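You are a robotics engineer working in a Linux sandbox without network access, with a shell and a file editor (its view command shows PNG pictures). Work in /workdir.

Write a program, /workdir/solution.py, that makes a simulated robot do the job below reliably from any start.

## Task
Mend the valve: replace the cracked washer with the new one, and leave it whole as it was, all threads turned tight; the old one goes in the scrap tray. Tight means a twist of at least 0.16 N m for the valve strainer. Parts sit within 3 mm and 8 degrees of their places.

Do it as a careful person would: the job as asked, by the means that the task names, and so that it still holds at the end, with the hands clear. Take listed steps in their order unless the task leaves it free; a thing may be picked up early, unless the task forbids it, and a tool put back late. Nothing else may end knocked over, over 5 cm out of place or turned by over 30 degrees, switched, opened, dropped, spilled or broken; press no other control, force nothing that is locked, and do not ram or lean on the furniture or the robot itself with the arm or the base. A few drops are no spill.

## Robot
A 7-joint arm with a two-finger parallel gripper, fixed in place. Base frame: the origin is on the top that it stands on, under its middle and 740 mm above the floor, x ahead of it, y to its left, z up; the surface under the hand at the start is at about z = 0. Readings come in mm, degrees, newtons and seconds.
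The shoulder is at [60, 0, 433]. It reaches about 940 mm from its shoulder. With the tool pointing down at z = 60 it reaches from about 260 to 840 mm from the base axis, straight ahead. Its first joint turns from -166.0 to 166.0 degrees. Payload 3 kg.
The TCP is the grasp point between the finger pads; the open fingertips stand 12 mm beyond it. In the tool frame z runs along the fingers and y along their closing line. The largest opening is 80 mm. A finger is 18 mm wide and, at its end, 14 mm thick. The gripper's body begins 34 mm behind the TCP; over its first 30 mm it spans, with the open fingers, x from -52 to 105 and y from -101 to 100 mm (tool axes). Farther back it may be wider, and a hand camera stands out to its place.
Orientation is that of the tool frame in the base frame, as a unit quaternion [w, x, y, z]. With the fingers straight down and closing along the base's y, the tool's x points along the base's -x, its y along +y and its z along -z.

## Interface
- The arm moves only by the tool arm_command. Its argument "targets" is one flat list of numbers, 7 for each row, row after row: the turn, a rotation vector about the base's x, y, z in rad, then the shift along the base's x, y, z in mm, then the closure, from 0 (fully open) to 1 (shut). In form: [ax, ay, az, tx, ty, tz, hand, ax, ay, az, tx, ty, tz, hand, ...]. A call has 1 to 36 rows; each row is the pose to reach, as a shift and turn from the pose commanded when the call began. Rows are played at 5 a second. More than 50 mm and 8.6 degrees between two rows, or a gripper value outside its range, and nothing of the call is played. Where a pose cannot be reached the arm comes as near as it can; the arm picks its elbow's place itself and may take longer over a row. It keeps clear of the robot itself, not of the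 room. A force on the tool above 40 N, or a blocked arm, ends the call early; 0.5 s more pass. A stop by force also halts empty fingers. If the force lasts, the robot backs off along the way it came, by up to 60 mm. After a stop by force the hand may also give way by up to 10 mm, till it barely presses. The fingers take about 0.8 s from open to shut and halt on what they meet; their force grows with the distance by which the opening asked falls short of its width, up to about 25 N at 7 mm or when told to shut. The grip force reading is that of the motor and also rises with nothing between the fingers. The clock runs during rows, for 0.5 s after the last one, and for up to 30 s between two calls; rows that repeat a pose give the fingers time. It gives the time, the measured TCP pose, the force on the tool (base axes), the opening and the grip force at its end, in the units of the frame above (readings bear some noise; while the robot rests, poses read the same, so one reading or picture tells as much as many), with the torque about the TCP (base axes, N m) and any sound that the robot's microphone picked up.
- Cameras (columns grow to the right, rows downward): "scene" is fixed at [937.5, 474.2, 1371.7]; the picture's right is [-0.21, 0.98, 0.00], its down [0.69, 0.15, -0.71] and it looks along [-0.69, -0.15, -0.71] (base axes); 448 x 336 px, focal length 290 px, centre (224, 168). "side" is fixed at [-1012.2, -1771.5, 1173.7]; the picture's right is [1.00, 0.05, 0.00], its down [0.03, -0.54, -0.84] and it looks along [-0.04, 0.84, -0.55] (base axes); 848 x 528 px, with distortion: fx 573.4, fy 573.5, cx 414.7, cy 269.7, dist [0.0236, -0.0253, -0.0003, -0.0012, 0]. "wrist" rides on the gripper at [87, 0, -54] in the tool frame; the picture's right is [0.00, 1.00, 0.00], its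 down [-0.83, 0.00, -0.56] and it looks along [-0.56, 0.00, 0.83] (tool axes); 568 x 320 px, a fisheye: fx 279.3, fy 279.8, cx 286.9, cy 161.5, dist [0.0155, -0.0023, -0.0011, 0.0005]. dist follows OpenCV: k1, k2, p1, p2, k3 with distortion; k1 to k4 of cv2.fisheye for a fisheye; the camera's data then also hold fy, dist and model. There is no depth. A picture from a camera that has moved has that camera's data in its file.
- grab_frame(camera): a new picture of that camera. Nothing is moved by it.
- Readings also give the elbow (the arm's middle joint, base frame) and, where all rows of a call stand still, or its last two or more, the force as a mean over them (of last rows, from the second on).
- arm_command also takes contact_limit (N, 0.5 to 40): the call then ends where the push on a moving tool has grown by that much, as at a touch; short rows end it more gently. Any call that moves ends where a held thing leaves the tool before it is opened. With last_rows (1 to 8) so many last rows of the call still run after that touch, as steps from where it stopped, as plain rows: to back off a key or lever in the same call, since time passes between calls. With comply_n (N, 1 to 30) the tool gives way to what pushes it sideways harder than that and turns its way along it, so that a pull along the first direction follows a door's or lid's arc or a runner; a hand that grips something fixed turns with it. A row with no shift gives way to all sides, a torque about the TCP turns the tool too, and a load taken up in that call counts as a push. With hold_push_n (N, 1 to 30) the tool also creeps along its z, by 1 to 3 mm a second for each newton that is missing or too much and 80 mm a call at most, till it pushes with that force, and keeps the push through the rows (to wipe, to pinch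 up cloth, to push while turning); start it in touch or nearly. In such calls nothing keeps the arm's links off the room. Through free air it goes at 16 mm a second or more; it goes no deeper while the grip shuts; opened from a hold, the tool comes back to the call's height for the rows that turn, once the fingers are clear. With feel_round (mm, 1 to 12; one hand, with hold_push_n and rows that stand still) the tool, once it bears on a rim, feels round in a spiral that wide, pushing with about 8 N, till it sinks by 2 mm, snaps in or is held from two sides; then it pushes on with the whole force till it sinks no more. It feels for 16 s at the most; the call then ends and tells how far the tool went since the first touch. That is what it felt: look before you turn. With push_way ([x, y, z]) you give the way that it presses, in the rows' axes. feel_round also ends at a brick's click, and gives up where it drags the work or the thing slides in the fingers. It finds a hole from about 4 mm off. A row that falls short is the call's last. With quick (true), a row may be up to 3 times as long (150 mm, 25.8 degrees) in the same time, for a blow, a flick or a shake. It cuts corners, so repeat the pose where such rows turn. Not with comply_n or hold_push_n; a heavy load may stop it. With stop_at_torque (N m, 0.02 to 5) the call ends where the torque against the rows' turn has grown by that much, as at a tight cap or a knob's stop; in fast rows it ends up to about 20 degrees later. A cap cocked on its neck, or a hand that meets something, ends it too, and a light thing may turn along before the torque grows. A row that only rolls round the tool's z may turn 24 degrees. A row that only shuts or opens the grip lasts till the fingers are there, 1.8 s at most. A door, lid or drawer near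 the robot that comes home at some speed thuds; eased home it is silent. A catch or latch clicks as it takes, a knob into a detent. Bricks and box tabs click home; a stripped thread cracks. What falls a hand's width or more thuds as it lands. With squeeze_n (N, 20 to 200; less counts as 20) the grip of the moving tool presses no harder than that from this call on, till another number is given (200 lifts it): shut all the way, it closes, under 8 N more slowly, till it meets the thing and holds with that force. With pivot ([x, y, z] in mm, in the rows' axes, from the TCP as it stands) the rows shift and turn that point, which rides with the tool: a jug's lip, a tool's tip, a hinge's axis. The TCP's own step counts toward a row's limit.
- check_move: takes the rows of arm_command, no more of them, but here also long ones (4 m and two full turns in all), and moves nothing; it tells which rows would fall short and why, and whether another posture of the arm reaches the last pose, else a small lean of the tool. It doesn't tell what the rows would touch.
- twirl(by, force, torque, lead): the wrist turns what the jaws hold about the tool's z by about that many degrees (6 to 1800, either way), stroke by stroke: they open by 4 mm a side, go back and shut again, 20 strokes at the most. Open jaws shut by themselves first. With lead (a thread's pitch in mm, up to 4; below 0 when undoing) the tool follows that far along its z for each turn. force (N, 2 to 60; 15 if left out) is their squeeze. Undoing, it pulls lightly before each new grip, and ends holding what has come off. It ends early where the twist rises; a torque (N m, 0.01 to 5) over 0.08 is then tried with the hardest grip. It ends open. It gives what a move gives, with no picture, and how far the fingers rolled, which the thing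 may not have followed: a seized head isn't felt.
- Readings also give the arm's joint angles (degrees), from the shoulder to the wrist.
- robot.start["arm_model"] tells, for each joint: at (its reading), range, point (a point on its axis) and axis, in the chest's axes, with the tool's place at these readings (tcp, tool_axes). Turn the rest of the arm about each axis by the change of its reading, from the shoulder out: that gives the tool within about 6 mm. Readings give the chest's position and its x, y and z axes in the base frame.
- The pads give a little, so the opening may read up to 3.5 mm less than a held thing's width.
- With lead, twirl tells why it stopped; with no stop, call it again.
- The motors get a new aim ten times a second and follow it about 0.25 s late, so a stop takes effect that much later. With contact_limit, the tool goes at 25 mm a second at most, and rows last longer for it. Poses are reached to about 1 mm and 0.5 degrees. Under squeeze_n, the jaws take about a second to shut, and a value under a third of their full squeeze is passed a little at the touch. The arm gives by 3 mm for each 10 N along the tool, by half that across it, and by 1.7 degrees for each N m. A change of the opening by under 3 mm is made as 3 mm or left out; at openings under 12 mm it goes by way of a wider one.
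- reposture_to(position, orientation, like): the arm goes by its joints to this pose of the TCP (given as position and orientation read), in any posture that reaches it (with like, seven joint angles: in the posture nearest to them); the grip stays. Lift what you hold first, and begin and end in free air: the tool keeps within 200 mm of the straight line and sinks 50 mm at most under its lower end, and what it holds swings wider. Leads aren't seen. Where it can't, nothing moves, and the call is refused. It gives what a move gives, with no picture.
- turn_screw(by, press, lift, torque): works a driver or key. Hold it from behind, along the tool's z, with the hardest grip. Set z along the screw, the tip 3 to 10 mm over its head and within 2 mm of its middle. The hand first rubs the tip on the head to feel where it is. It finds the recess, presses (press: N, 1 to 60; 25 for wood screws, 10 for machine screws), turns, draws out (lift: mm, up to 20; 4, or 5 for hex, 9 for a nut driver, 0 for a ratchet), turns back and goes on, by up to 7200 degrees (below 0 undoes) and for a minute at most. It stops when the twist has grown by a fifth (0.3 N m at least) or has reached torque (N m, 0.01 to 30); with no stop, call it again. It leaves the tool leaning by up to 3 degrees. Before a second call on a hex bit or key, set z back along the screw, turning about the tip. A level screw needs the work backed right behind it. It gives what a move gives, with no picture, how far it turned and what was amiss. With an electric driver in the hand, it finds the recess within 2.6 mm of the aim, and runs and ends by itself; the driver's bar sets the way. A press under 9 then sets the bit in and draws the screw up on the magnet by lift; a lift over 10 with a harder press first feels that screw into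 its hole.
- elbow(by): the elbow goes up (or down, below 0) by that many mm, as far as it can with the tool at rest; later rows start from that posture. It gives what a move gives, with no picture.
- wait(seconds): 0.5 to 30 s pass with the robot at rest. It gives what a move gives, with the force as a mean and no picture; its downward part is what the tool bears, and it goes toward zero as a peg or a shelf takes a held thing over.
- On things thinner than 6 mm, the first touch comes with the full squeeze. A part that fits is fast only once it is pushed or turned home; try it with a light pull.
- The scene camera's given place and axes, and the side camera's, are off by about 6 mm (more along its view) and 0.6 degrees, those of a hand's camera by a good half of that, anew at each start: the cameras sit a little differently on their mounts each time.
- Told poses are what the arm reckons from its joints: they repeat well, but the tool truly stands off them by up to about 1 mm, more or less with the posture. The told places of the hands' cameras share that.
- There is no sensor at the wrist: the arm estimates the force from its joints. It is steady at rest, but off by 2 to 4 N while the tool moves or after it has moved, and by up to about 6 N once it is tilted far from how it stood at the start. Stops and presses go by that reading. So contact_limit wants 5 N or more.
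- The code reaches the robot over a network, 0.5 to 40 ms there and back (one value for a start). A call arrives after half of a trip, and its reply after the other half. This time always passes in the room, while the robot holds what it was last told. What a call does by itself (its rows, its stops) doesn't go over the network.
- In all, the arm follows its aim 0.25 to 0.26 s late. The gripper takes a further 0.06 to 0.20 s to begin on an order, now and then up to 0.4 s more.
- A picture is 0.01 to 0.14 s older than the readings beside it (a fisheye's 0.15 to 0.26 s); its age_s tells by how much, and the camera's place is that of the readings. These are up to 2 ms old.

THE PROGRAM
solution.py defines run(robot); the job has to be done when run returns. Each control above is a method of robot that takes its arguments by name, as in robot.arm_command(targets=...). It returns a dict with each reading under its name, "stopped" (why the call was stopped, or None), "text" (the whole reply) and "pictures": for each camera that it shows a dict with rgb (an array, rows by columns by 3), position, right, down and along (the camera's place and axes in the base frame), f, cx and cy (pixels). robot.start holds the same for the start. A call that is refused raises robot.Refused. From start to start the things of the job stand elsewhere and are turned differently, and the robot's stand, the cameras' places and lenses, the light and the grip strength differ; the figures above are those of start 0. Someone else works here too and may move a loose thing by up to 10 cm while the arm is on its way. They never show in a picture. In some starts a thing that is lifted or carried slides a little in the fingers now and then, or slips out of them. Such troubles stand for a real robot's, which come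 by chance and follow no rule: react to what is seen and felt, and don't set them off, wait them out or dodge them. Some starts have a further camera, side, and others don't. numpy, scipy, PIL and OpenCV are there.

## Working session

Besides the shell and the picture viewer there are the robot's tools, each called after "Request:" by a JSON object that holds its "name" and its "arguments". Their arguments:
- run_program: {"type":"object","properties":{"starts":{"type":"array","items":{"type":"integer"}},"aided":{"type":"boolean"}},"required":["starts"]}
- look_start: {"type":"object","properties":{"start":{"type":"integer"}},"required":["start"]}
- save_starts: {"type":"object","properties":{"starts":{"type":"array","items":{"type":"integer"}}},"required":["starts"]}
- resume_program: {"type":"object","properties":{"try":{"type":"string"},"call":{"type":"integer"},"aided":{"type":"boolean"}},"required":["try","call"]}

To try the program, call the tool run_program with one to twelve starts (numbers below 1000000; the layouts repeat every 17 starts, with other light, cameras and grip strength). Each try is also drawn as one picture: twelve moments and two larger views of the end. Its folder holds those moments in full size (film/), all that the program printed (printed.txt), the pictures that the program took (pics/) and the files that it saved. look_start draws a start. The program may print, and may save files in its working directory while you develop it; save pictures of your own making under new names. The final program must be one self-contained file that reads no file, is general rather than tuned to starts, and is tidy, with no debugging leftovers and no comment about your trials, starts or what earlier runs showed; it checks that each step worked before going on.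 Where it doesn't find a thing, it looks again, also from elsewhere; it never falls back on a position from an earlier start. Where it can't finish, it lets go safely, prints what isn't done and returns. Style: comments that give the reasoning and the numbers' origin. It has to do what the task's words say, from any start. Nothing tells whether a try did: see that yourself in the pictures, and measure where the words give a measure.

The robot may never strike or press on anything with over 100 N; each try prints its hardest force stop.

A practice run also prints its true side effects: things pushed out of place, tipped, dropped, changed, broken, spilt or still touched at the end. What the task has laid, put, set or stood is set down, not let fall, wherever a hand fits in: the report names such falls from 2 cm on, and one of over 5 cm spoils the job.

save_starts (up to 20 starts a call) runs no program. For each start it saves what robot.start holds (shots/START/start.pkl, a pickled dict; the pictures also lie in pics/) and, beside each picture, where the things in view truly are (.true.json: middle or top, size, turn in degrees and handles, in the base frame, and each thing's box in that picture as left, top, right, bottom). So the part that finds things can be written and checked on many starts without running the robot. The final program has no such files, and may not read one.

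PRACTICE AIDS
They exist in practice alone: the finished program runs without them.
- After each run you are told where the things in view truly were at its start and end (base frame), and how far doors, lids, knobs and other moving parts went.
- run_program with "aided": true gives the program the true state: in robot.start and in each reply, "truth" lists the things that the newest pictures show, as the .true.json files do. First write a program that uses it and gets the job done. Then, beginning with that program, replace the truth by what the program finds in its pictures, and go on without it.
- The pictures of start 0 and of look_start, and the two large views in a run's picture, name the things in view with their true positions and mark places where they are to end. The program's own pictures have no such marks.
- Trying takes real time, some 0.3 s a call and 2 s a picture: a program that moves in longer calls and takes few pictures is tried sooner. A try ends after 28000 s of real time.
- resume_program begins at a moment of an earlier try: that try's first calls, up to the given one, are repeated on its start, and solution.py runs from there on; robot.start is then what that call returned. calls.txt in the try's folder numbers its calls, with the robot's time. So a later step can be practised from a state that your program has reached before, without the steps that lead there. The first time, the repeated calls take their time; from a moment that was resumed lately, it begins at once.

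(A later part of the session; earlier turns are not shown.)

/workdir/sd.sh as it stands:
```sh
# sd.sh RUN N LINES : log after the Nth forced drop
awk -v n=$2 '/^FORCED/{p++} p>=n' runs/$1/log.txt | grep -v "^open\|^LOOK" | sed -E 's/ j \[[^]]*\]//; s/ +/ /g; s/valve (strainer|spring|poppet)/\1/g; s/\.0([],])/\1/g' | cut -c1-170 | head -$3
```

```bash
cd /workdir
for r in 020_start16 020_start14; do grep calib runs/$r/log.txt; awk '/===== new washer/{p=1} /===== poppet fit/{p=0} p' runs/$r/log.txt | grep -E "^(FIT|MISS|FORCED|TRUTH|plan)|stopped" | sed -E 's/ j \[[^]]*\]//; s/ +/ /g; s/\.0([],])/\1/g; s/TRUTH.*(new washer[^;]*).*/TRUTH \1/; s/\["stopped.*//; s/\[.(grey|red|blue).*//' | cut -c1-125 | head -34; done
```

```text
calibrated [-3.17 -0.93  5.33] [ 0.25  0.34 -0.59] [478.4  289.53   0.     0.     0.     0.22] [0.53 0.69 0.78 0.75 0.73]
plan 0.0 0.0 [298.12 255.29 70. ] [30 0 0] 44.5 0
TRUTH new washer [299, 258, 9] 0
FIT 27 dish 0.88 [298.82 258.56 -2.02] tilt 0.0 
FIT 27 new washer 0.91 [298.75 257.94 3.93] tilt 0.21 
plan 0.0 0.0 [298.75 257.97 17.43] [30 0 0] 43.0 0
plan 0.0 0.0 [478.23 289.83 161.42] [30 0 0] 28.9 0
TRUTH new washer [478, 290, 153] 0
FIT 28 held new washer 0.81 [477.61 289.39 148.32] tilt 0.06 [ 0.37 -0.1 -0.29] [0. 0.]
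FIT 28 valve 0.72 [478.32 289.91 -0.23] tilt 0.0 
plan 0.0 0.0 [478.43 290.42 88.65] [30. 0.25 -0.07] 40.9 0
 t 304.6 p [478.3, 290.6, 137.7] F [-0.8, 0.1, 1.6] Tz -0.07 gap 28.9 
 t 305.8 p [478.3, 290.5, 137.6] F [-0.8, 0.5, 1.2] Tz -0.06 gap 28.9 
MISS new washer
plan 0.0 0.0 [478.32 289.91 161.59] [30 0 0] 28.9 0
TRUTH new washer [478, 290, 152] 0
FIT 29 held new washer 0.81 [478.41 289.04 148.07] tilt 0.18 [-0.13 -0.17 -0.26] [0. 0.]
FIT 29 valve 0.7 [478.4 289.65 -0.2 ] tilt 0.0 
plan 0.0 0.0 [478.29 290.06 88.43] [30. 0.06 -0.06] 40.9 0
 t 311.7 p [478.4, 290, 137.1] F [0, -0.1, 0.7] Tz -0.11 gap 28.9 
 t 312.8 p [478.4, 289.9, 137.1] F [0.1, -0.3, 1] Tz -0.15 gap 28.9 
MISS new washer
plan 0.0 0.0 [478.4 289.65 161.36] [30 0 0] 28.9 0
TRUTH new washer [478, 290, 152] 0
FIT 30 held new washer 0.82 [478.39 289.37 147.83] tilt 0.36 [0.12 0.09 0.04] [0. 0.]
FIT 30 valve 0.71 [478.42 289.63 -0.29] tilt 0.0 
plan 0.0 0.0 [478.42 290.08 88.38] [30. -0.13 -0.03] 40.9 0
 t 318.5 p [478.7, 290.8, 137.8] F [-1.7, 0.1, 2.3] Tz 0.09 gap 28.9 
 t 319.6 p [478.7, 290.7, 137.7] F [-0.9, 0, 1.6] Tz 0.11 gap 28.9 
MISS new washer
plan 0.0 0.0 [478.42 289.63 161.4 ] [30 0 0] 28.9 0
TRUTH new washer [478, 290, 152] 0
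FIT 31 held new washer 0.82 [478.49 289.26 147.94] tilt 0.45 [-0.12 -0.05 0.09] [0. 0.]
FIT 31 valve 0.7 [478.47 289.67 -0.25] tilt 0.0 
plan 0.0 0.0 [478.36 290.01 88.51] [30. -0.22 -0.02] 40.9 0
calibrated [1.61 4.08 2.92] [-0.1  -0.69  0.81] [453.74 167.96   0.     0.     0.     2.49] [0.74 0.58 0.71 0.78 0.8 ]
plan 0.0 0.0 [290.73 231.26 70. ] [30 0 0] 44.7 0
TRUTH new washer [290, 230, 9] 0
FIT 27 dish 0.88 [289.93 230.89 -2.04] tilt 0.0 
FIT 27 new washer 0.89 [290.02 229.87 3.95] tilt 0.09 
plan 0.0 0.0 [290.03 229.88 17.45] [30 0 0] 43.0 0
plan 0.0 0.0 [453.23 167.8 161.38] [30 0 0] 27.9 0
TRUTH new washer [453, 168, 152] 0
FIT 28 held new washer 0.69 [452.91 167.41 148.17] tilt 0.54 [ 0.37 0.13 -0.42] [0. 0.]
FIT 28 valve 0.7 [453.76 168.3 -0.33] tilt 0.0 
plan 0.0 0.0 [454.03 168.43 88.3 ] [30. -0.06 0.05] 39.9 0
 t 309.4 p [454.2, 168, 137.4] F [2.8, -0.6, 0.7] Tz -0.04 gap 27.9 
 t 310.4 p [454.1, 168, 137.3] F [2.7, -0.8, 0.9] Tz -0.03 gap 27.9 
MISS new washer
plan 0.0 0.0 [453.76 168.3 161.26] [30 0 0] 27.9 0
TRUTH new washer [454, 168, 152] 0
FIT 29 held new washer 0.7 [454.11 167.52 147.72] tilt 0.49 [-0. -0.49 0.45] [0. 0.]
FIT 29 valve 0.71 [453.92 168.08 -0.39] tilt 0.0 
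plan 0.0 0.0 [453.79 168.45 88.69] [30. -0.25 0.21] 39.9 0
plan 0.0 0.0 [453.92 168.08 160. ] [30 0 0] 45.3 0
TRUTH new washer [454, 168, 81] 0
FIT 30 valve 0.79 [453.69 168.2 -0.24] tilt 0.0 
FIT 30 new washer 0.69 [453.92 168.36 75.35] tilt 0.09 
```

```bash
cd /workdir && ls && wc -l src/*.py && cat src/a_vision.py
```

```text
aided.py
base_explore.py
bench.py
bshow.py
build.py
dev.py
drop.py
dv.py
e1.py
e2.py
e3.py
ed.py
errs.pkl
jr.py
lib.py
mont.py
pics
runs
sd.sh
shots
showlog.sh
sl.sh
sm.sh
solution.py
src
src_v1
src_v2
start0
t1.py
t10.py
t11.py
t12.py
t13.py
t14.py
t15.py
t16.py
t17.py
t18.py
t19.py
t2.py
t20.py
t21.py
t22.py
t23.py
t24.py
t3.py
t4.py
t5.py
t6.py
t7.py
t8.py
t9.py
twist_head.py
v
x1.py
x2.py
  292 src/a_vision.py
  151 src/b_things.py
  253 src/c_hand.py
  625 src/d_job.py
   40 src/z_dev.py
 1361 total
from contextlib import suppress
from dataclasses import dataclass
from heapq import heapify, heappop, heappush
from itertools import product

import cv2
import numpy as np
from scipy.spatial.distance import cdist
from scipy.spatial.transform import Rotation

UP = np.array([0.0, 0.0, 1.0])


def heading(degrees):
    return np.array([np.cos(np.radians(degrees)), np.sin(np.radians(degrees)), 0.0])


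def at(point, z):
    return np.array([point[0], point[1], z], float)


def unit(vectors):
    return vectors / (np.linalg.norm(vectors, axis=-1, keepdims=True) + 1e-12)


def frames(poses):
    """Rotation matrices of poses. A pose is [x, y, z, rotation vector]."""
    return Rotation.from_rotvec(np.array(poses)[..., 3:]).as_matrix()


def tilt_of(pose):
    """The angle between a pose's z axis and the vertical."""
    return np.degrees(np.arccos(np.clip(frames(pose)[2, 2], -1, 1)))


def pose_at(point, yaw=0.0):
    return np.r_[point, np.radians(yaw) * UP]


def nudged(pose, change):
    """The pose shifted and turned (about its own origin) in the outer axes."""
    turn = Rotation.from_rotvec(change[3:]) * Rotation.from_rotvec(pose[3:])
    return np.r_[pose[:3] + change[:3], turn.as_rotvec()]


class Shape:
    """Cylinders (radius, bottom, top) round the z axis, on an optional box (x, y, height)."""

    def __init__(self, cylinders=(), box=None, squash=1.0, pattern=None):
        self.cylinders, self.box = list(cylinders), box
        self.pattern = pattern  # the cylinder whose wall is full of holes or coils
        self.squash = squash  # how much of its width along y is left in a grip
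        self.height = max([top for _, _, top in cylinders] + ([box[2]] if box else []))
        self.size = box[0] if box else max(self.height, 2 * max(cylinders)[0])

    def middle(self, poses):
        return poses[..., :3] + self.height / 2 * frames(poses)[..., 2]

    def depth(self, tilt):
        """How far the lowest point lies under the origin when the axis leans by tilt degrees."""
        sine, cosine = abs(np.sin(np.radians(tilt))), np.cos(np.radians(tilt))
        if self.box:
            return 0.0
        return max(radius * sine - z * cosine for radius, *ends in self.cylinders for z in ends)

    def edges(self, eyes, spacing):
        """Points on the edges, their tangents and which of them each eye (n x 3) sees."""
        points, tangents = [], []

        def add(point, tangent):
            parts = np.broadcast_arrays(eyes[:, :1], *point, *tangent)
            points.append(np.stack(parts[1:4], -1))
            tangents.append(np.stack(parts[4:], -1))

        def spread(length):
            count = max(1, round(length / spacing))
            return (np.arange(count) + 0.5) / count

        bearing = np.arctan2(eyes[:, 1:2], eyes[:, :1])
        distance = np.hypot(eyes[:, 1:2], eyes[:, :1])
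        for radius, bottom, top in self.cylinders:
            angle = bearing + 2 * np.pi * spread(max(2 * np.pi * radius, 8 * spacing))
            for z in {bottom, top}:
                add((radius * np.cos(angle), radius * np.sin(angle), z), (-np.sin(angle), np.cos(angle), 0))
            for side in (-1, 1) if top > bottom else ():
                angle = bearing + side * np.arccos(radius / np.maximum(distance, radius))
                z = bottom + (top - bottom) * spread(top - bottom)
                add((radius * np.cos(angle), radius * np.sin(angle), z), (0, 0, 1))
        if self.box:
            # A box is dark all over, so only its outline shows: the foot of a side that
            # faces the eye, the top of one that doesn't. The rounded corners are left out.
            for x, y in ((1, 0), (-1, 0), (0, 1), (0, -1)):
                out, length = self.box[abs(y)] / 2, self.box[abs(x)] - 20
                along = length * (spread(length) - 0.5)
                z = np.where(eyes[:, :1] * x + eyes[:, 1:2] * y > out, 0, self.box[2])
                add((x * out + y * along, y * out + x * along, z), (y, x, 0))
        points, tangents = np.concatenate(points, 1), np.concatenate(tangents, 1)
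        scale = (1, self.squash, 1)
        return points * scale, tangents * scale, ~self.hides(points, eyes[:, None])

    def pattern_points(self, eyes):
        """Points on the patterned wall that face each eye, and points round it; which of them count."""
        radius, bottom, top = self.pattern
        across, z = (grid.ravel() for grid in np.meshgrid(np.linspace(-1, 1, 5), np.linspace(bottom + 2, top - 2, 6)))
        angle = np.arctan2(eyes[:, 1:2], eyes[:, :1]) + across
        wall = np.stack(np.broadcast_arrays(radius * np.cos(angle), radius * np.sin(angle), z), -1)
        around = Shape([(radius + 4, bottom - 4, top + 4)]).edges(eyes, self.size / 6)[0]
        beside = ~Shape([self.pattern]).hides(2 * around - eyes[:, None], eyes[:, None], 2.5)
        return (wall, True), (around, beside)

    def cloud(self, pose):
        """Points 4 mm apart on the edges, for keeping clear of them."""
        points = self.edges(1000 * UP[None], 4)[0][0]
        if not self.cylinders:  # a dish or a tray: the inner edge of its 5 mm rim
            points = np.r_[points, points * (0.92, 0.92, 1)]
        elif self.box:  # a plate: its whole top
            shares = np.linspace(-0.5, 0.5, 12)
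            points = np.r_[points, np.array(list(product(shares, shares, [1]))) * self.box]
        return pose[:3] + points @ frames(pose).T

    def hides(self, points, eyes, margin=-0.15):
        """Whether the cylinders, grown by the margin, lie between the points and the eyes."""
        ray = eyes - points
        rise = np.where(np.abs(ray[..., 2]) < 1e-6, 1e-6, ray[..., 2])
        nearest = -(points[..., :2] * ray[..., :2]).sum(-1) / ((ray[..., :2] ** 2).sum(-1) + 1e-9)
        hidden = np.zeros(nearest.shape, bool)
        for radius, bottom, top in self.cylinders:
            if top > bottom:
                a, b = (bottom - margin - points[..., 2]) / rise, (top + margin - points[..., 2]) / rise
                enter, leave = np.maximum(np.minimum(a, b), 0), np.maximum(a, b)
                closest = points[..., :2] + np.clip(nearest, enter, leave)[..., None] * ray[..., :2]
                hidden |= (leave > enter) & ((closest ** 2).sum(-1) < (radius + margin) ** 2)
        return hidden


class View:
    """A picture of the wrist camera, with the hand's state when it was taken."""

    def __init__(self, picture, tcp, turn, gap, mount_error):
        self.picture, self.tcp, self.turn, self.gap = picture, tcp, turn, gap
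        self.rgb = picture["rgb"].astype(np.float32)
        self.smooth = cv2.GaussianBlur(self.rgb, (0, 0), 0.8)
        gx, gy = (cv2.Sobel(self.smooth, cv2.CV_32F, *order, scale=1 / 8) for order in ((1, 0), (0, 1)))
        # Edge direction as a doubled angle, so that either contrast counts. Its length
        # nears 1 well above the grain, whatever the light.
        self.floor = 1.5 + 0.02 * self.smooth.mean(-1)
        energy = (gx * gx + gy * gy).sum(-1)
        self.fine = np.dstack([(gx * gx - gy * gy).sum(-1), 2 * (gx * gy).sum(-1)])
        self.fine /= (energy + 3 * self.floor ** 2)[..., None]
        self.coarse = cv2.GaussianBlur(self.fine, (0, 0), 1.2)
        # Detail under 7 px across, to which plain edges and shadows add nothing; from 0 to 1.
        grey, disc = cv2.GaussianBlur(self.rgb.mean(-1), (0, 0), 0.5), cv2.getStructuringElement(cv2.MORPH_ELLIPSE, (7, 7))
        bright, dark = (cv2.morphologyEx(grey, kind, disc) for kind in (cv2.MORPH_CLOSE, cv2.MORPH_OPEN))
        contrast = (bright - dark) / (bright + 20)
        self.detail = cv2.GaussianBlur(contrast ** 2 / (contrast ** 2 + 0.12 ** 2), (0, 0), 1)
        self.screens = []  # shapes and poses of known things that hide what is behind them
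        self.busy = np.zeros((0, 2))  # pixels that show other things
        self.mount(mount_error)

    def mount(self, error):
        """Corrects the told camera pose by a shift and a turn in the camera's own axes."""
        told = np.array([self.picture[key] for key in ("right", "down", "along")], float).T
        self.eye = self.picture["position"] + told @ error[:3]
        self.axes = told @ frames(error)

    def project(self, points):
        """Pixels of base-frame points, by OpenCV's fisheye model."""
        lens, local = self.picture, (points - self.eye) @ self.axes
        off_axis = np.hypot(local[..., 0], local[..., 1]) + 1e-9
        angle = np.arctan2(off_axis, local[..., 2])
        bent = angle * np.polyval([*lens["dist"][::-1], 1], angle * angle)
        return local[..., :2] * (bent / off_axis)[..., None] * (lens["f"], lens["fy"]) + (lens["cx"], lens["cy"])

    def rays(self, pixels):
        lens = self.picture
        matrix = np.array([[lens["f"], 0, lens["cx"]], [0, lens["fy"], lens["cy"]], [0, 0, 1]])
        flat = cv2.fisheye.undistortPoints(np.array(pixels, float)[None], matrix, np.array(lens["dist"], float))[0]
        return unit(np.c_[flat, np.ones(len(flat))] @ self.axes.T)

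    def shows(self, points, pixels):
        """Whether points are in the picture and behind neither a finger nor a known thing."""
        height, width = self.rgb.shape[:2]
        seen = (np.abs(pixels - (width / 2, height / 2)) < (width / 2 - 12, height / 2 - 3)).all(-1)
        local, eye = (points - self.tcp) @ self.turn, (self.eye - self.tcp) @ self.turn
        for face in (9, -9):
            share = (eye[0] - face) / np.maximum(eye[0] - local[..., 0], 1e-6)
            y = np.abs(eye[1] + share * (local[..., 1] - eye[1])) - self.gap / 2
            z = eye[2] + share * (local[..., 2] - eye[2])
            # A held part shows right up to the pads; farther things stay clear of their blurred edges.
            margin = 0.3 + 4 * (1 - share)
            seen &= ~((share < 1) & (z < 12.5 + margin) & (y > -margin) & (y < 15 + margin + np.maximum(-z - 4, 0)))
        for shape, pose in self.screens:
            seen &= ~shape.hides((points - pose[:3]) @ frames(pose), (self.eye - pose[:3]) @ frames(pose), 2)
        return seen

    def outline(self, shape, poses, spacing):
        """For n poses: the shape's edge points, their pixels, normals there and visibility."""
        turns, origins = frames(poses), poses[:, None, :3]
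        local, tangents, seen = shape.edges(((self.eye - origins) @ turns)[:, 0], spacing)
        points = origins + local @ turns.transpose(0, 2, 1)
        pixels = self.project(points)
        along = unit(self.project(points + 0.1 * tangents @ turns.transpose(0, 2, 1)) - pixels)
        return local, pixels, along[..., ::-1] * (1, -1), seen & self.shows(points, pixels)


def sample(image, pixels):
    """Bilinear values of an image at any array of pixels (remap wants them in short rows)."""
    count, channels = pixels.size // 2, image.shape[2:]
    rows = np.resize(pixels.astype(np.float32), (count // 1024 + 1, 1024, 2))
    values = cv2.remap(image, rows, None, cv2.INTER_LINEAR, borderMode=cv2.BORDER_REPLICATE)
    return values.reshape(-1, *channels)[:count].reshape(pixels.shape[:-1] + channels)


def match(view, shape, poses, shifts=np.zeros((1, 3)), coarse=False):
    """How well the picture's edges run along the shape's, from 0 (chance) to 1.

    Gives n x m scores for n poses, each moved by m shifts so small that the outline keeps its form.
    """
    spacing = shape.size / 8 if coarse else shape.size / 24
    _, pixels, normals, seen = view.outline(shape, poses, spacing)
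    middles = shape.middle(poses)[:, None]
    pixels = pixels[:, None] + (view.project(middles + shifts) - view.project(middles))[:, :, None]
    found = sample(view.coarse if coarse else view.fine, pixels)
    x, y = np.moveaxis(normals, -1, 0)
    doubled = np.stack([x * x - y * y, 2 * x * y], -1)
    # The worst of four edge directions counts, or any rim or shadow would pass for half a shape.
    weights = 1 + doubled @ [[1, 0, -1, 0], [0, 1, 0, -1]]
    # Nor must a shape that is mostly hidden win by the few points that are left.
    least = 0.3 * weights.sum(1, keepdims=True)
    weights *= seen[..., None]
    weights /= np.maximum(weights.sum(1, keepdims=True), least)
    return (np.einsum("nmki,nki->nmk", found, doubled) @ weights).min(-1)


def likeness(view, shape, poses, shifts=np.zeros((1, 3)), coarse=False):
    """Like match. But bright steel mirrors the table and shows little outline, so its pattern counts too."""
    score = match(view, shape, poses, shifts, coarse)
    if not shape.pattern:
        return score
    turns, origins, middles = frames(poses), poses[:, None, :3], shape.middle(poses)[:, None]
    moves = (view.project(middles + shifts) - view.project(middles))[:, :, None]
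    for sign, (local, counts) in zip((1, -1), shape.pattern_points(((view.eye - origins) @ turns)[:, 0])):
        points = origins + local @ turns.transpose(0, 2, 1)
        pixels = view.project(points)
        weights = (counts & view.shows(points, pixels))[:, None]
        score += sign * (sample(view.detail, pixels[:, None] + moves) * weights).sum(-1) / np.maximum(weights.sum(-1), 15)
    return score / 2


def edge_pixels(view, pixels, normals, window):
    """The strongest near edge along each normal, to a fraction of a pixel, and its weight."""
    steps = np.arange(-window - 1, window + 1.01, 0.5)
    profile = sample(view.smooth, pixels[:, None] + steps[:, None] * normals[:, None])
    slope = np.linalg.norm(profile[:, 2:] - profile[:, :-2], axis=-1)
    before, here, after, steps = slope[:, :-2], slope[:, 1:-1], slope[:, 2:], steps[2:-2]
    clear = here ** 2 / (here ** 2 + 12 * sample(view.floor, pixels[:, None]) ** 2)
    clear *= (here >= before) & (here > after)
    best = (np.arange(len(pixels)), np.argmax(clear * here ** 0.5 * np.exp(-(steps / window) ** 2), 1))
    bend = np.maximum(2 * here[best] - before[best] - after[best], 1e-6)
    offset = steps[best[1]] + np.clip(0.25 * (after[best] - before[best]) / bend, -0.25, 0.25)
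    return pixels + offset[:, None] * normals, clear[best]


def edge_misses(view, shape, pose, window):
    """Pairs the shape's edges with the picture's; gives the weighted misses as a function of pose."""
    local, pixels, normals, seen = (part[0] for part in view.outline(shape, pose[None], min(shape.size / 24, 2.5)))
    if not seen.any():
        return lambda pose: np.zeros(0)
    local, pixels, normals = local[seen], pixels[seen], normals[seen]
    found, weight = edge_pixels(view, pixels, normals, window)
    weight = np.sqrt(weight) / (1 + ((found - pixels) ** 2).sum(1) / (0.5 * window) ** 2)
    return lambda pose: weight * ((view.project(pose[:3] + local @ frames(pose).T) - found) * normals).sum(1)


def improve(misses, values, spreads):
    """One Gauss-Newton step on the misses, each value held to 0 by its spread (0: fixed)."""
    now, free = misses(values), np.flatnonzero(spreads)
    slopes = np.array([(misses(values + 1e-3 * np.diag(spreads)[i]) - now) / 1e-3 for i in free]).T
    step = np.linalg.solve(slopes.T @ slopes + np.eye(len(free)), slopes.T @ now + values[free] / spreads[free])
    values = values.copy()
    values[free] -= step * spreads[free]
    return values


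def refine(views, shape, pose, spreads, windows):
    """Fits a pose to the pictures' edges, which are sought in ever narrower windows (px)."""
    change = np.zeros(6)
    for window in windows:
        parts = [edge_misses(view, shape, nudged(pose, change), window) for view in views]
        change = improve(lambda tried: np.concatenate([part(nudged(pose, tried)) for part in parts]),
                         change, np.array(spreads, float))
    return nudged(pose, change)
```

```bash
cd /workdir && cat src/b_things.py
```

```text
# ---------------------------------------------------------------------------------------------
# The things. Sizes in mm, measured by fitting these outlines to close-up pictures.

PLATE = (119.4, 99.1, 18.7)
BODY = Shape([(30, 18.7, 46), (26, 46, 57.7), (22, 57.7, 70)])
STEM_TOP = 124.5
WASHER = Shape([(16.5, 0, 9), (4, 0, 0), (4, 9, 9)])
POPPET = Shape([(17.5, 0, 3.9), (8.5, 3.9, 15.9), (4, 0, 0), (4, 15.9, 15.9)])
SPRING = Shape([(6.5, 1, 24), (4.7, 1, 1), (4.7, 24, 24)], pattern=(6.5, 1, 24))
STRAINER = Shape([(25.8, 0, 13.2), (25.2, 13.2, 70.2), (22, 73.2, 73.2), (21.5, 0, 0)], pattern=(25.2, 18.5, 65))


@dataclass(eq=False)
class Thing:
    name: str
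    shape: Shape
    tint: str
    least_match: float
    floor: float = 0.0  # height of the surface that it offers to a part
    tilts: tuple = (0,)  # angles of its axis to the vertical at which it can rest
    seat: float = 0.0  # height of its foot in the whole valve
    hold: float = 0.0  # height over its foot at which the pads press ...
    width: float = 0.0  # ... its width there ...
    ledge: float = 0.0  # ... and the height that the fingertips must stay above
    play: float = 0.9  # how far off the stem's axis it still goes on
    pose: np.ndarray = None  # where it was last seen or left
    placed: bool = True  # false from a grip until it has been set down

    @property
    def middle(self):
        return self.shape.middle(self.pose)

    def covers(self, points, margin=0):
        """Which of the points lie over its box."""
        local = (points - self.pose[:3]) @ frames(self.pose)
        return (np.abs(local[:, :2]) < np.array(self.shape.box[:2]) / 2 + margin).all(1)


def valve_shape(stack):
    """What shows of the valve with these parts on it."""
    cylinders = []
    for part in stack:
        if part.shape is STRAINER:
            return Shape([(r, part.seat + low, part.seat + high) for r, low, high in STRAINER.cylinders], PLATE)
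        cylinders += [(r, part.seat + low, part.seat + high) for r, low, high in part.shape.cylinders if high > low]
    cylinders = cylinders or [(16, 75.6, 75.6)]
    return Shape(cylinders + [(3.5, 75.6, STEM_TOP - 1), (2.6, STEM_TOP, STEM_TOP)], PLATE)


def square_grid(reach, step):
    steps = step * np.arange(-round(reach / step), round(reach / step) + 1)
    return np.array([(x, y, 0) for x in steps for y in steps])


def tint(view, shape, pose):
    """The colour just inside a shape's outline, by name."""
    _, pixels, _, seen = view.outline(shape, pose[None], shape.size / 24)
    if not seen.any():
        return "none"
    middle = view.project(shape.middle(pose))
    inside, outside = (np.median(sample(view.smooth, middle + share * (pixels[seen] - middle)), 0) + 3
                       for share in (0.75, 1.25))
    red, green, blue = inside
    if red > 1.6 * green:
        return "red"
    if red > 1.7 * blue:
        return "brass"
    if blue > 1.6 * red:
        return "blue"
    return "dark" if not shape.cylinders and green < 0.7 * outside[1] else "grey"


def candidates(view, shape, tilt, places, cell, count):
    """The best distinct poses of a shape that rests at a tilt near one of the places, a cell apart."""
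    places = places[view.shows(places, view.project(places))] + shape.depth(tilt) * UP
    shifts, scores, poses = square_grid(0.4 * cell, 0.2 * cell), [], []
    yaws = range(0, 180, 8) if shape.box else range(0, 360, 12 if tilt > 45 else 30) if tilt % 180 else (0,)
    for yaw in yaws if len(places) else ():
        turn = Rotation.from_euler("ZY", [yaw, tilt], degrees=True).as_rotvec()
        tried = np.c_[places, np.tile(turn, (len(places), 1))]
        score = likeness(view, shape, tried, shifts, coarse=True)
        tried[:, :3] += shifts[score.argmax(1)]
        scores.extend(score.max(1))
        poses.extend(tried)
    return distinct(shape, [poses[index] for index in np.argsort(scores)[::-1][:400]], shape.size / 6, count)


def distinct(shape, poses, distance, count):
    """The first few of the poses whose middles lie that far apart."""
    kept = []
    for pose in poses:
        if len(kept) < count and all(np.linalg.norm(shape.middle(pose) - shape.middle(other)) > distance for other in kept):
            kept.append(pose)
    return kept


def settle(views, shape, pose, leaning=False):
    """The exact pose near a rough one, and its likeness in all the views."""
    pixel = np.linalg.norm(views[-1].eye - pose[:3]) / views[-1].picture["f"]
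    shifts, arm = square_grid(4 * pixel, pixel), pose[:3] - shape.middle(pose)
    swings = np.radians(range(-9, 10, 3) if 45 < tilt_of(pose) < 135 else [0])[:, None] * UP
    poses = np.array([nudged(pose, change) for change in np.c_[np.cross(swings, arm), swings]])
    swing, shift = divmod(sum(likeness(view, shape, poses, shifts) for view in views).argmax(), len(shifts))
    rough = nudged(poses[swing], pose_at(shifts[shift]))
    if shape.box:
        pose = refine(views, shape, rough, [3, 3, 1, 0, 0, 0.1], (6, 5, 4, 3, 2, 1.5))
    elif leaning:
        pose = refine(views, shape, rough, [4, 4, 3, 0.2, 0.2, 0.2], (6, 5, 4, 3, 2, 1.5))
    else:
        pose = refine(views, shape, rough, [2, 2, 0.15, 0.01, 0.01, 0.1], (3, 2, 1.5, 1.5))
    # A pattern's own edges can lead that fit astray.
    poses = np.array([pose, rough] if shape.pattern else [pose])
    scores = np.maximum([likeness(view, shape, poses)[:, 0] for view in views], 0).prod(0) ** (1 / len(views))
    # The freer fit suits any picture a little better, which is taken off again.
    return scores.max() - 0.06 * leaning, poses[scores.argmax()]


def calibrate(views, shape, poses):
    """The camera's mount error and the shape's one pose that suit all the views at once."""
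    spreads = np.array([5, 5, 0, 0, 0, 0.1, 3, 3, 4, 0.006, 0.006, 0.006])
    # One view may mistake the plate's sides for each other; all get the turn that suits them best.
    turned = np.array([[np.r_[pose[:3], other[3:]] for other in poses] for pose in poses])
    poses = turned[:, np.argmax(sum(match(view, shape, tried, coarse=True) for view, tried in zip(views, turned)))]
    values, first = np.zeros(12), poses[0] * [1, 1, 0, 0, 0, 1]

    def misses(values):
        for view in views:
            view.mount(values[6:])
        return 3 * np.concatenate([part(nudged(first, values[:6])) for part in parts])

    for window in (4, 4, 3, 2, 1.5, 1.5):
        parts = [edge_misses(view, shape, pose, window) for view, pose in zip(views, poses)]
        values = improve(misses, improve(misses, values, spreads), spreads)
        misses(values)
        poses = [nudged(first, values[:6])] * len(views)
    return values[6:], poses[0]


def standing_points(first, second):
    """Points above the table, from corners that are tracked between two neighbouring views."""
    grey = [cv2.createCLAHE(2, (4, 4)).apply(view.smooth.mean(-1).astype(np.uint8)) for view in (first, second)]
    corners = cv2.goodFeaturesToTrack(grey[0], 2500, 0.001, 4)
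    tracked = cv2.calcOpticalFlowPyrLK(grey[0], grey[1], corners, None, winSize=(15, 15), maxLevel=4)[0]
    back = cv2.calcOpticalFlowPyrLK(grey[1], grey[0], tracked, None, winSize=(15, 15), maxLevel=4)[0]
    a, b, base = first.rays(corners[:, 0]), second.rays(tracked[:, 0]), second.eye - first.eye
    across = np.cross(a, b)
    points = first.eye + a * ((np.cross(base, b) * across).sum(1) / ((across ** 2).sum(1) + 1e-12))[:, None]
    sound = (np.abs(back - corners).max((1, 2)) < 0.5) & (np.abs(unit(across) @ base) < 1)
    return points[sound & (points[:, 2] > 20) & (points[:, 2] < first.tcp[2] - 80)]
```

```bash
cd /workdir && cat src/c_hand.py
```

```text
# ---------------------------------------------------------------------------------------------
# The hand. Its attitude is (twist, pitch, roll) in degrees. The twist is the way that the camera
# looks, counted from straight away from the robot; a positive pitch raises the camera's side.

SHOULDER = np.array([60.0, 0.0, 433.0])
FINGERS_DOWN = np.diag([-1.0, 1.0, -1.0])
TWISTS = range(-100, 191, 10)  # the last joint allows -119 to 209


class Mishap(Exception):
    """A step went wrong in a way that another look and another try may mend."""


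class OutOfReach(Mishap):
    pass


def azimuth(point):
    return np.degrees(np.arctan2(point[1] - SHOULDER[1], point[0] - SHOULDER[0]))


def apart(a, b):
    """Level distance."""
    return np.linalg.norm(a[..., :2] - b[..., :2], axis=-1)


def wrist(tcp, turn):
    """The wrist joint: by the arm's model 207 mm behind the TCP and 88 mm toward the robot."""
    out, along = heading(azimuth(tcp)), turn[:, 2]
    return tcp - 207 * along - 88 * unit(out - along * (out @ along))


def orientation(tcp, attitude):
    """The tool's axes for an attitude, leaning as much as the arm needs close to its base."""
    twist, pitch, roll = attitude
    asked = Rotation.from_euler("ZYX", [azimuth(tcp) + twist, pitch, roll], degrees=True).as_matrix() @ FINGERS_DOWN
    out = heading(azimuth(tcp))
    for lean in np.radians(range(45)):
        turn = Rotation.from_rotvec(lean * np.cross(UP, out)).as_matrix() @ asked
        # The arm's links are 327 and 393 mm long. The elbow's limit keeps the wrist 222 mm from
        # the shoulder, and the wrist's lets the tool bend 20 degrees outward from the forearm.
        line = wrist(tcp, turn) - SHOULDER
        span = np.linalg.norm(line)
        bend = np.arccos(min((393 ** 2 + span ** 2 - 327 ** 2) / (2 * 393 * span), 1))
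        forearm = np.arctan2(line[2], line @ out) - bend
        if span > 222 and np.arctan2(turn[2, 2], turn[:, 2] @ out) - forearm < np.radians(20):
            break
    return turn


def polar(tcp, attitude):
    return np.r_[apart(tcp, SHOULDER), azimuth(tcp), tcp[2], attitude]


def arc(start, end, step, swing):
    """Poses between two polar ones, round the robot's base, at most step mm and swing degrees apart."""
    count = 1
    while True:
        between = np.linspace(start, end, count + 1)
        points = [at(SHOULDER + row[0] * heading(row[1]), row[2]) for row in between]
        turns = Rotation.from_matrix([orientation(point, row[3:]) for point, row in zip(points, between)])
        excess = max(np.linalg.norm(np.diff(points, axis=0), axis=1).max() / step,
                     np.degrees((turns[1:] * turns[:-1].inv()).magnitude().max()) / swing)
        if excess <= 1:
            return list(zip(points, turns.as_matrix()))[1:]
        count = int(count * excess) + 1


def crowding(points, tcp, turn, gap):
    """How near the hand comes to the points and the table: 0 is well clear, 12 a near miss, over 100 a touch."""
    local = (points - tcp) @ turn
    local[:, 1] = np.abs(local[:, 1])
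    boxes = (((-9, gap / 2, -34), (9, gap / 2 + 14, 12), 2),  # a finger
             ((-11, gap / 2, -34), (11, gap / 2 + 28, -8), 2),  # its wider root
             ((-52, 0, -130), (52, 101, -34), 12),  # the gripper's body
             ((0, 0, -130), (110, 55, -34), 12),  # the camera
             ((-55, 0, -260), (55, 55, -130), 20))  # the arm's last link
    total = max(0, 90 - np.linalg.norm(points - wrist(tcp, turn), axis=1).min(initial=90))
    for low, high, margin in boxes:
        clearance = np.maximum(low - local, local - high).max(1).min(initial=margin)
        total += 12 * (1 - clearance / margin) + 100 * (clearance < 0)
        if margin > 2:
            lowest = tcp[2] + np.minimum(turn[2] * (low[0], -high[1], low[2]), turn[2] * high).sum()
            total += 6 * max(0, 5 - lowest) + 100 * (lowest < 0)
    return total


class Hand:
    def __init__(self, robot):
        self.robot, self.mount_error, self.closure = robot, np.zeros(6), 0.0
        self.part = None  # what it holds ...
        self.width = self.grasp = None  # ... how wide that is, and its pose in the tool frame
        self.read(robot.start)
        # Rows count from the commanded pose, which the readings miss by up to a millimetre.
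        self.aim, self.aimed_turn = self.tcp, self.turn
        self.attitude = (self.coordinates()[3], 0, 0)

    def read(self, reply):
        self.tcp, self.gap = np.array(reply["position"], float), reply["finger_gap"]
        self.swivel = abs(reply["joint angles"][2])  # about how far the elbow has swung aside
        self.turn = Rotation.from_quat(np.roll(reply["orientation"], -1)).as_matrix()
        log_reply(reply)  #dev
        return reply

    def check_grip(self):
        if self.part:
            self.part.pose = self.held_pose()
            # The pads and the rubber washer give by up to a seventh of a part's width.
            if not 0.75 * self.width < self.gap < self.width + 3:
                name, self.part = self.part.name, None
                raise Mishap(f"the {name} isn't in the fingers")

    def coordinates(self):
        yaw, pitch, roll = Rotation.from_matrix(self.aimed_turn @ FINGERS_DOWN).as_euler("ZYX", degrees=True)
        twist = (yaw - azimuth(self.aim) + 135) % 360 - 135
        return polar(self.aim, (twist, pitch, roll))

    def rows(self, path):
        return [float(value) for point, turn in path for value in
                (*Rotation.from_matrix(turn @ self.aimed_turn.T).as_rotvec(), *(point - self.aim), self.closure)]

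    def reaches(self, legs):
        stops = [self.coordinates()] + [polar(*leg) for leg in legs]
        path = [pose for start, end in zip(stops, stops[1:]) for pose in arc(start, end, 120, 25)]
        return "would fall short" not in self.robot.check_move(targets=self.rows(path))["text"]

    def play(self, path, **limits):
        """One call along the poses; tells whether it ran to its end."""
        reply = self.read(self.robot.arm_command(targets=self.rows(path), **limits))
        arrived = not reply["stopped"] and "out of reach" not in reply["text"]
        if arrived:
            self.aim, self.aimed_turn = path[-1]
        elif "row's line" in reply["text"]:
            way = unit(path[-1][0] - self.aim)
            self.aim = self.aim + way * ((self.tcp - self.aim) @ way)
            self.aimed_turn = min(path, key=lambda pose: np.linalg.norm(pose[0] - self.tcp))[1]
        else:
            self.aim, self.aimed_turn = self.tcp, self.turn
        self.check_grip()
        return arrived

    def try_move(self, tcp, attitude=None, step=35, **limits):
        self.attitude = self.attitude if attitude is None else attitude
        log("move", tcp, np.array(self.attitude), limits or "")  #dev
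        path = arc(self.coordinates(), polar(tcp, self.attitude), step, 8)
        if all(self.play(path[first:first + 36], **limits) for first in range(0, len(path), 36)):
            return True
        if attitude is not None:  # the turn was cut short
            self.attitude = (self.coordinates()[3], *attitude[1:])
        return False

    def move(self, tcp, attitude=None, **options):
        if not self.try_move(tcp, attitude, **options):
            raise Mishap("the arm was stopped on its way")

    def move_high(self, tcp, attitude):
        """Rises and goes to a pose high above the table, with the elbow back over the arm's plane.

        With the elbow swung aside, the arm soon meets its joints' limits or the robot's body.
        """
        self.try_move(at(self.aim, tcp[2]))
        if self.swivel > 30:
            quaternion = np.roll(Rotation.from_matrix(orientation(tcp, attitude)).as_quat(), 1)
            posture = [float(angle) for angle in (azimuth(tcp), 0, 0, 130, 0, 60, -attitude[0])]
            log("reposture", tcp)  #dev
            with suppress(self.robot.Refused):
                self.read(self.robot.reposture_to(position=tcp.tolist(), orientation=quaternion.tolist(), like=posture))
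                self.aim, self.aimed_turn = self.tcp, self.turn
        self.move(tcp, attitude)

    def feel_to(self, z, step=3, force=6):
        """A gentle move straight up or down; tells whether the way was free.

        The force reading is off by up to 4 N, so a stop counts only if a second try gains nothing.
        """
        for _ in range(6):
            before = self.tcp
            if self.try_move(at(self.aim, z), step=step, contact_limit=force):
                return True
            if abs(self.tcp[2] - before[2]) < 1:
                break
        return False

    def open(self, gap):
        self.part, self.closure = None, 1 - gap / 80
        log("open", gap)  #dev
        self.play([(self.aim, self.aimed_turn)] * 2)

    def grip(self, part, width):
        self.open(0)
        self.part, self.width, part.placed = part, width, False
        middle, axis = (part.middle - self.tcp) @ self.turn, frames(part.pose)[:, 2] @ self.turn
        # The pads centre the part and turn it square to themselves.
        middle[1] = 0
        axis = unit(axis * ((1, 0, 1) if abs(axis[1]) < 0.7 else (0, 1, 0.01)))
        # A washer or a spring is the same either way up: its top is the end nearer the camera.
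        if 180 not in part.tilts and axis @ (0.26, 0, -0.97) < 0:
            axis = -axis
        across = unit(np.cross((0, 1, 0), axis))
        turn = Rotation.from_matrix(np.c_[across, np.cross(axis, across), axis])
        self.grasp = np.r_[middle - part.shape.height / 2 * axis, turn.as_rotvec()]
        self.check_grip()

    def twirl(self, **settings):
        reply = self.read(self.robot.twirl(**settings))
        self.aim, self.aimed_turn = self.tcp, self.turn
        return reply

    def held_pose(self):
        return np.r_[self.tcp + self.turn @ self.grasp[:3], Rotation.from_matrix(self.turn @ frames(self.grasp)).as_rotvec()]

    def look(self):
        """A picture at rest (it is up to 0.26 s old), in which a held part is measured anew."""
        self.read(self.robot.wait(seconds=0.5))
        self.check_grip()
        # After stops the commanded pose is only reckoned; readings in free air pull it right again.
        drift = self.tcp - self.aim
        self.aim = self.aim + drift * (0.2 if np.linalg.norm(drift) < 1.3 else 1)
        picture = self.robot.grab_frame(camera="wrist")["pictures"]["wrist"]
        view = View(picture, self.tcp, self.turn, self.gap, self.mount_error)
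        log_view(view, drift)  #dev
        if self.part:
            self.measure_grasp(view)
            self.part.pose = self.held_pose()
        return view

    def measure_grasp(self, view):
        """The part may have slid between the pads or swung about their closing line."""
        # The rubber washer is squashed to the opening plus the 1.1 mm that the pads give; taken
        # as round, it would seem up to 4 mm farther from the camera.
        shape, pose = self.part.shape, self.held_pose()
        if shape is WASHER:
            shape = Shape(shape.cylinders, squash=min((self.gap + 1.1) / self.width, 1))
        arm = pose[:3] - shape.middle(pose)
        changes = np.array(list(product(range(-24, 25, 3), (-3, -1.5, 0, 1.5, 3))))
        swings = np.radians(changes[:, :1]) * self.turn[:, 1]
        shifts = np.cross(swings, arm) + changes[:, 1:] * self.turn[:, 0]
        poses = np.array([nudged(pose, change) for change in np.c_[shifts, swings]])
        slides = np.array(list(product([0], (-0.5, 0, 0.5), np.arange(-8, 12, 0.4))))
        # Of poses that look alike, the least change is the likeliest.
        scores = match(view, shape, poses, slides @ self.turn.T)
        scores -= (np.abs(changes) @ (0.012, 0.05))[:, None] + 0.008 * np.abs(slides[:, 2])
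        change, slide = np.unravel_index(scores.argmax(), scores.shape)
        pose = nudged(poses[change], pose_at(self.turn @ slides[slide]))
        shift = 0.15 if shape is SPRING else 1  # its ragged outline tells little of its distance
        pose = refine([view], shape, pose, [shift, shift, 1, 0.02, 0.02, 0.02], (3, 2, 2, 1.5, 1.5))
        score = match(view, shape, pose[None]).item()
        log_fit(view, "held " + self.part.name, shape, pose, score, (pose - self.held_pose())[:3] @ self.turn, changes[change])  #dev
        if score > 0.3:
            turn = Rotation.from_matrix(self.turn.T @ frames(pose))
            self.grasp = np.r_[(pose[:3] - self.tcp) @ self.turn, turn.as_rotvec()]
```

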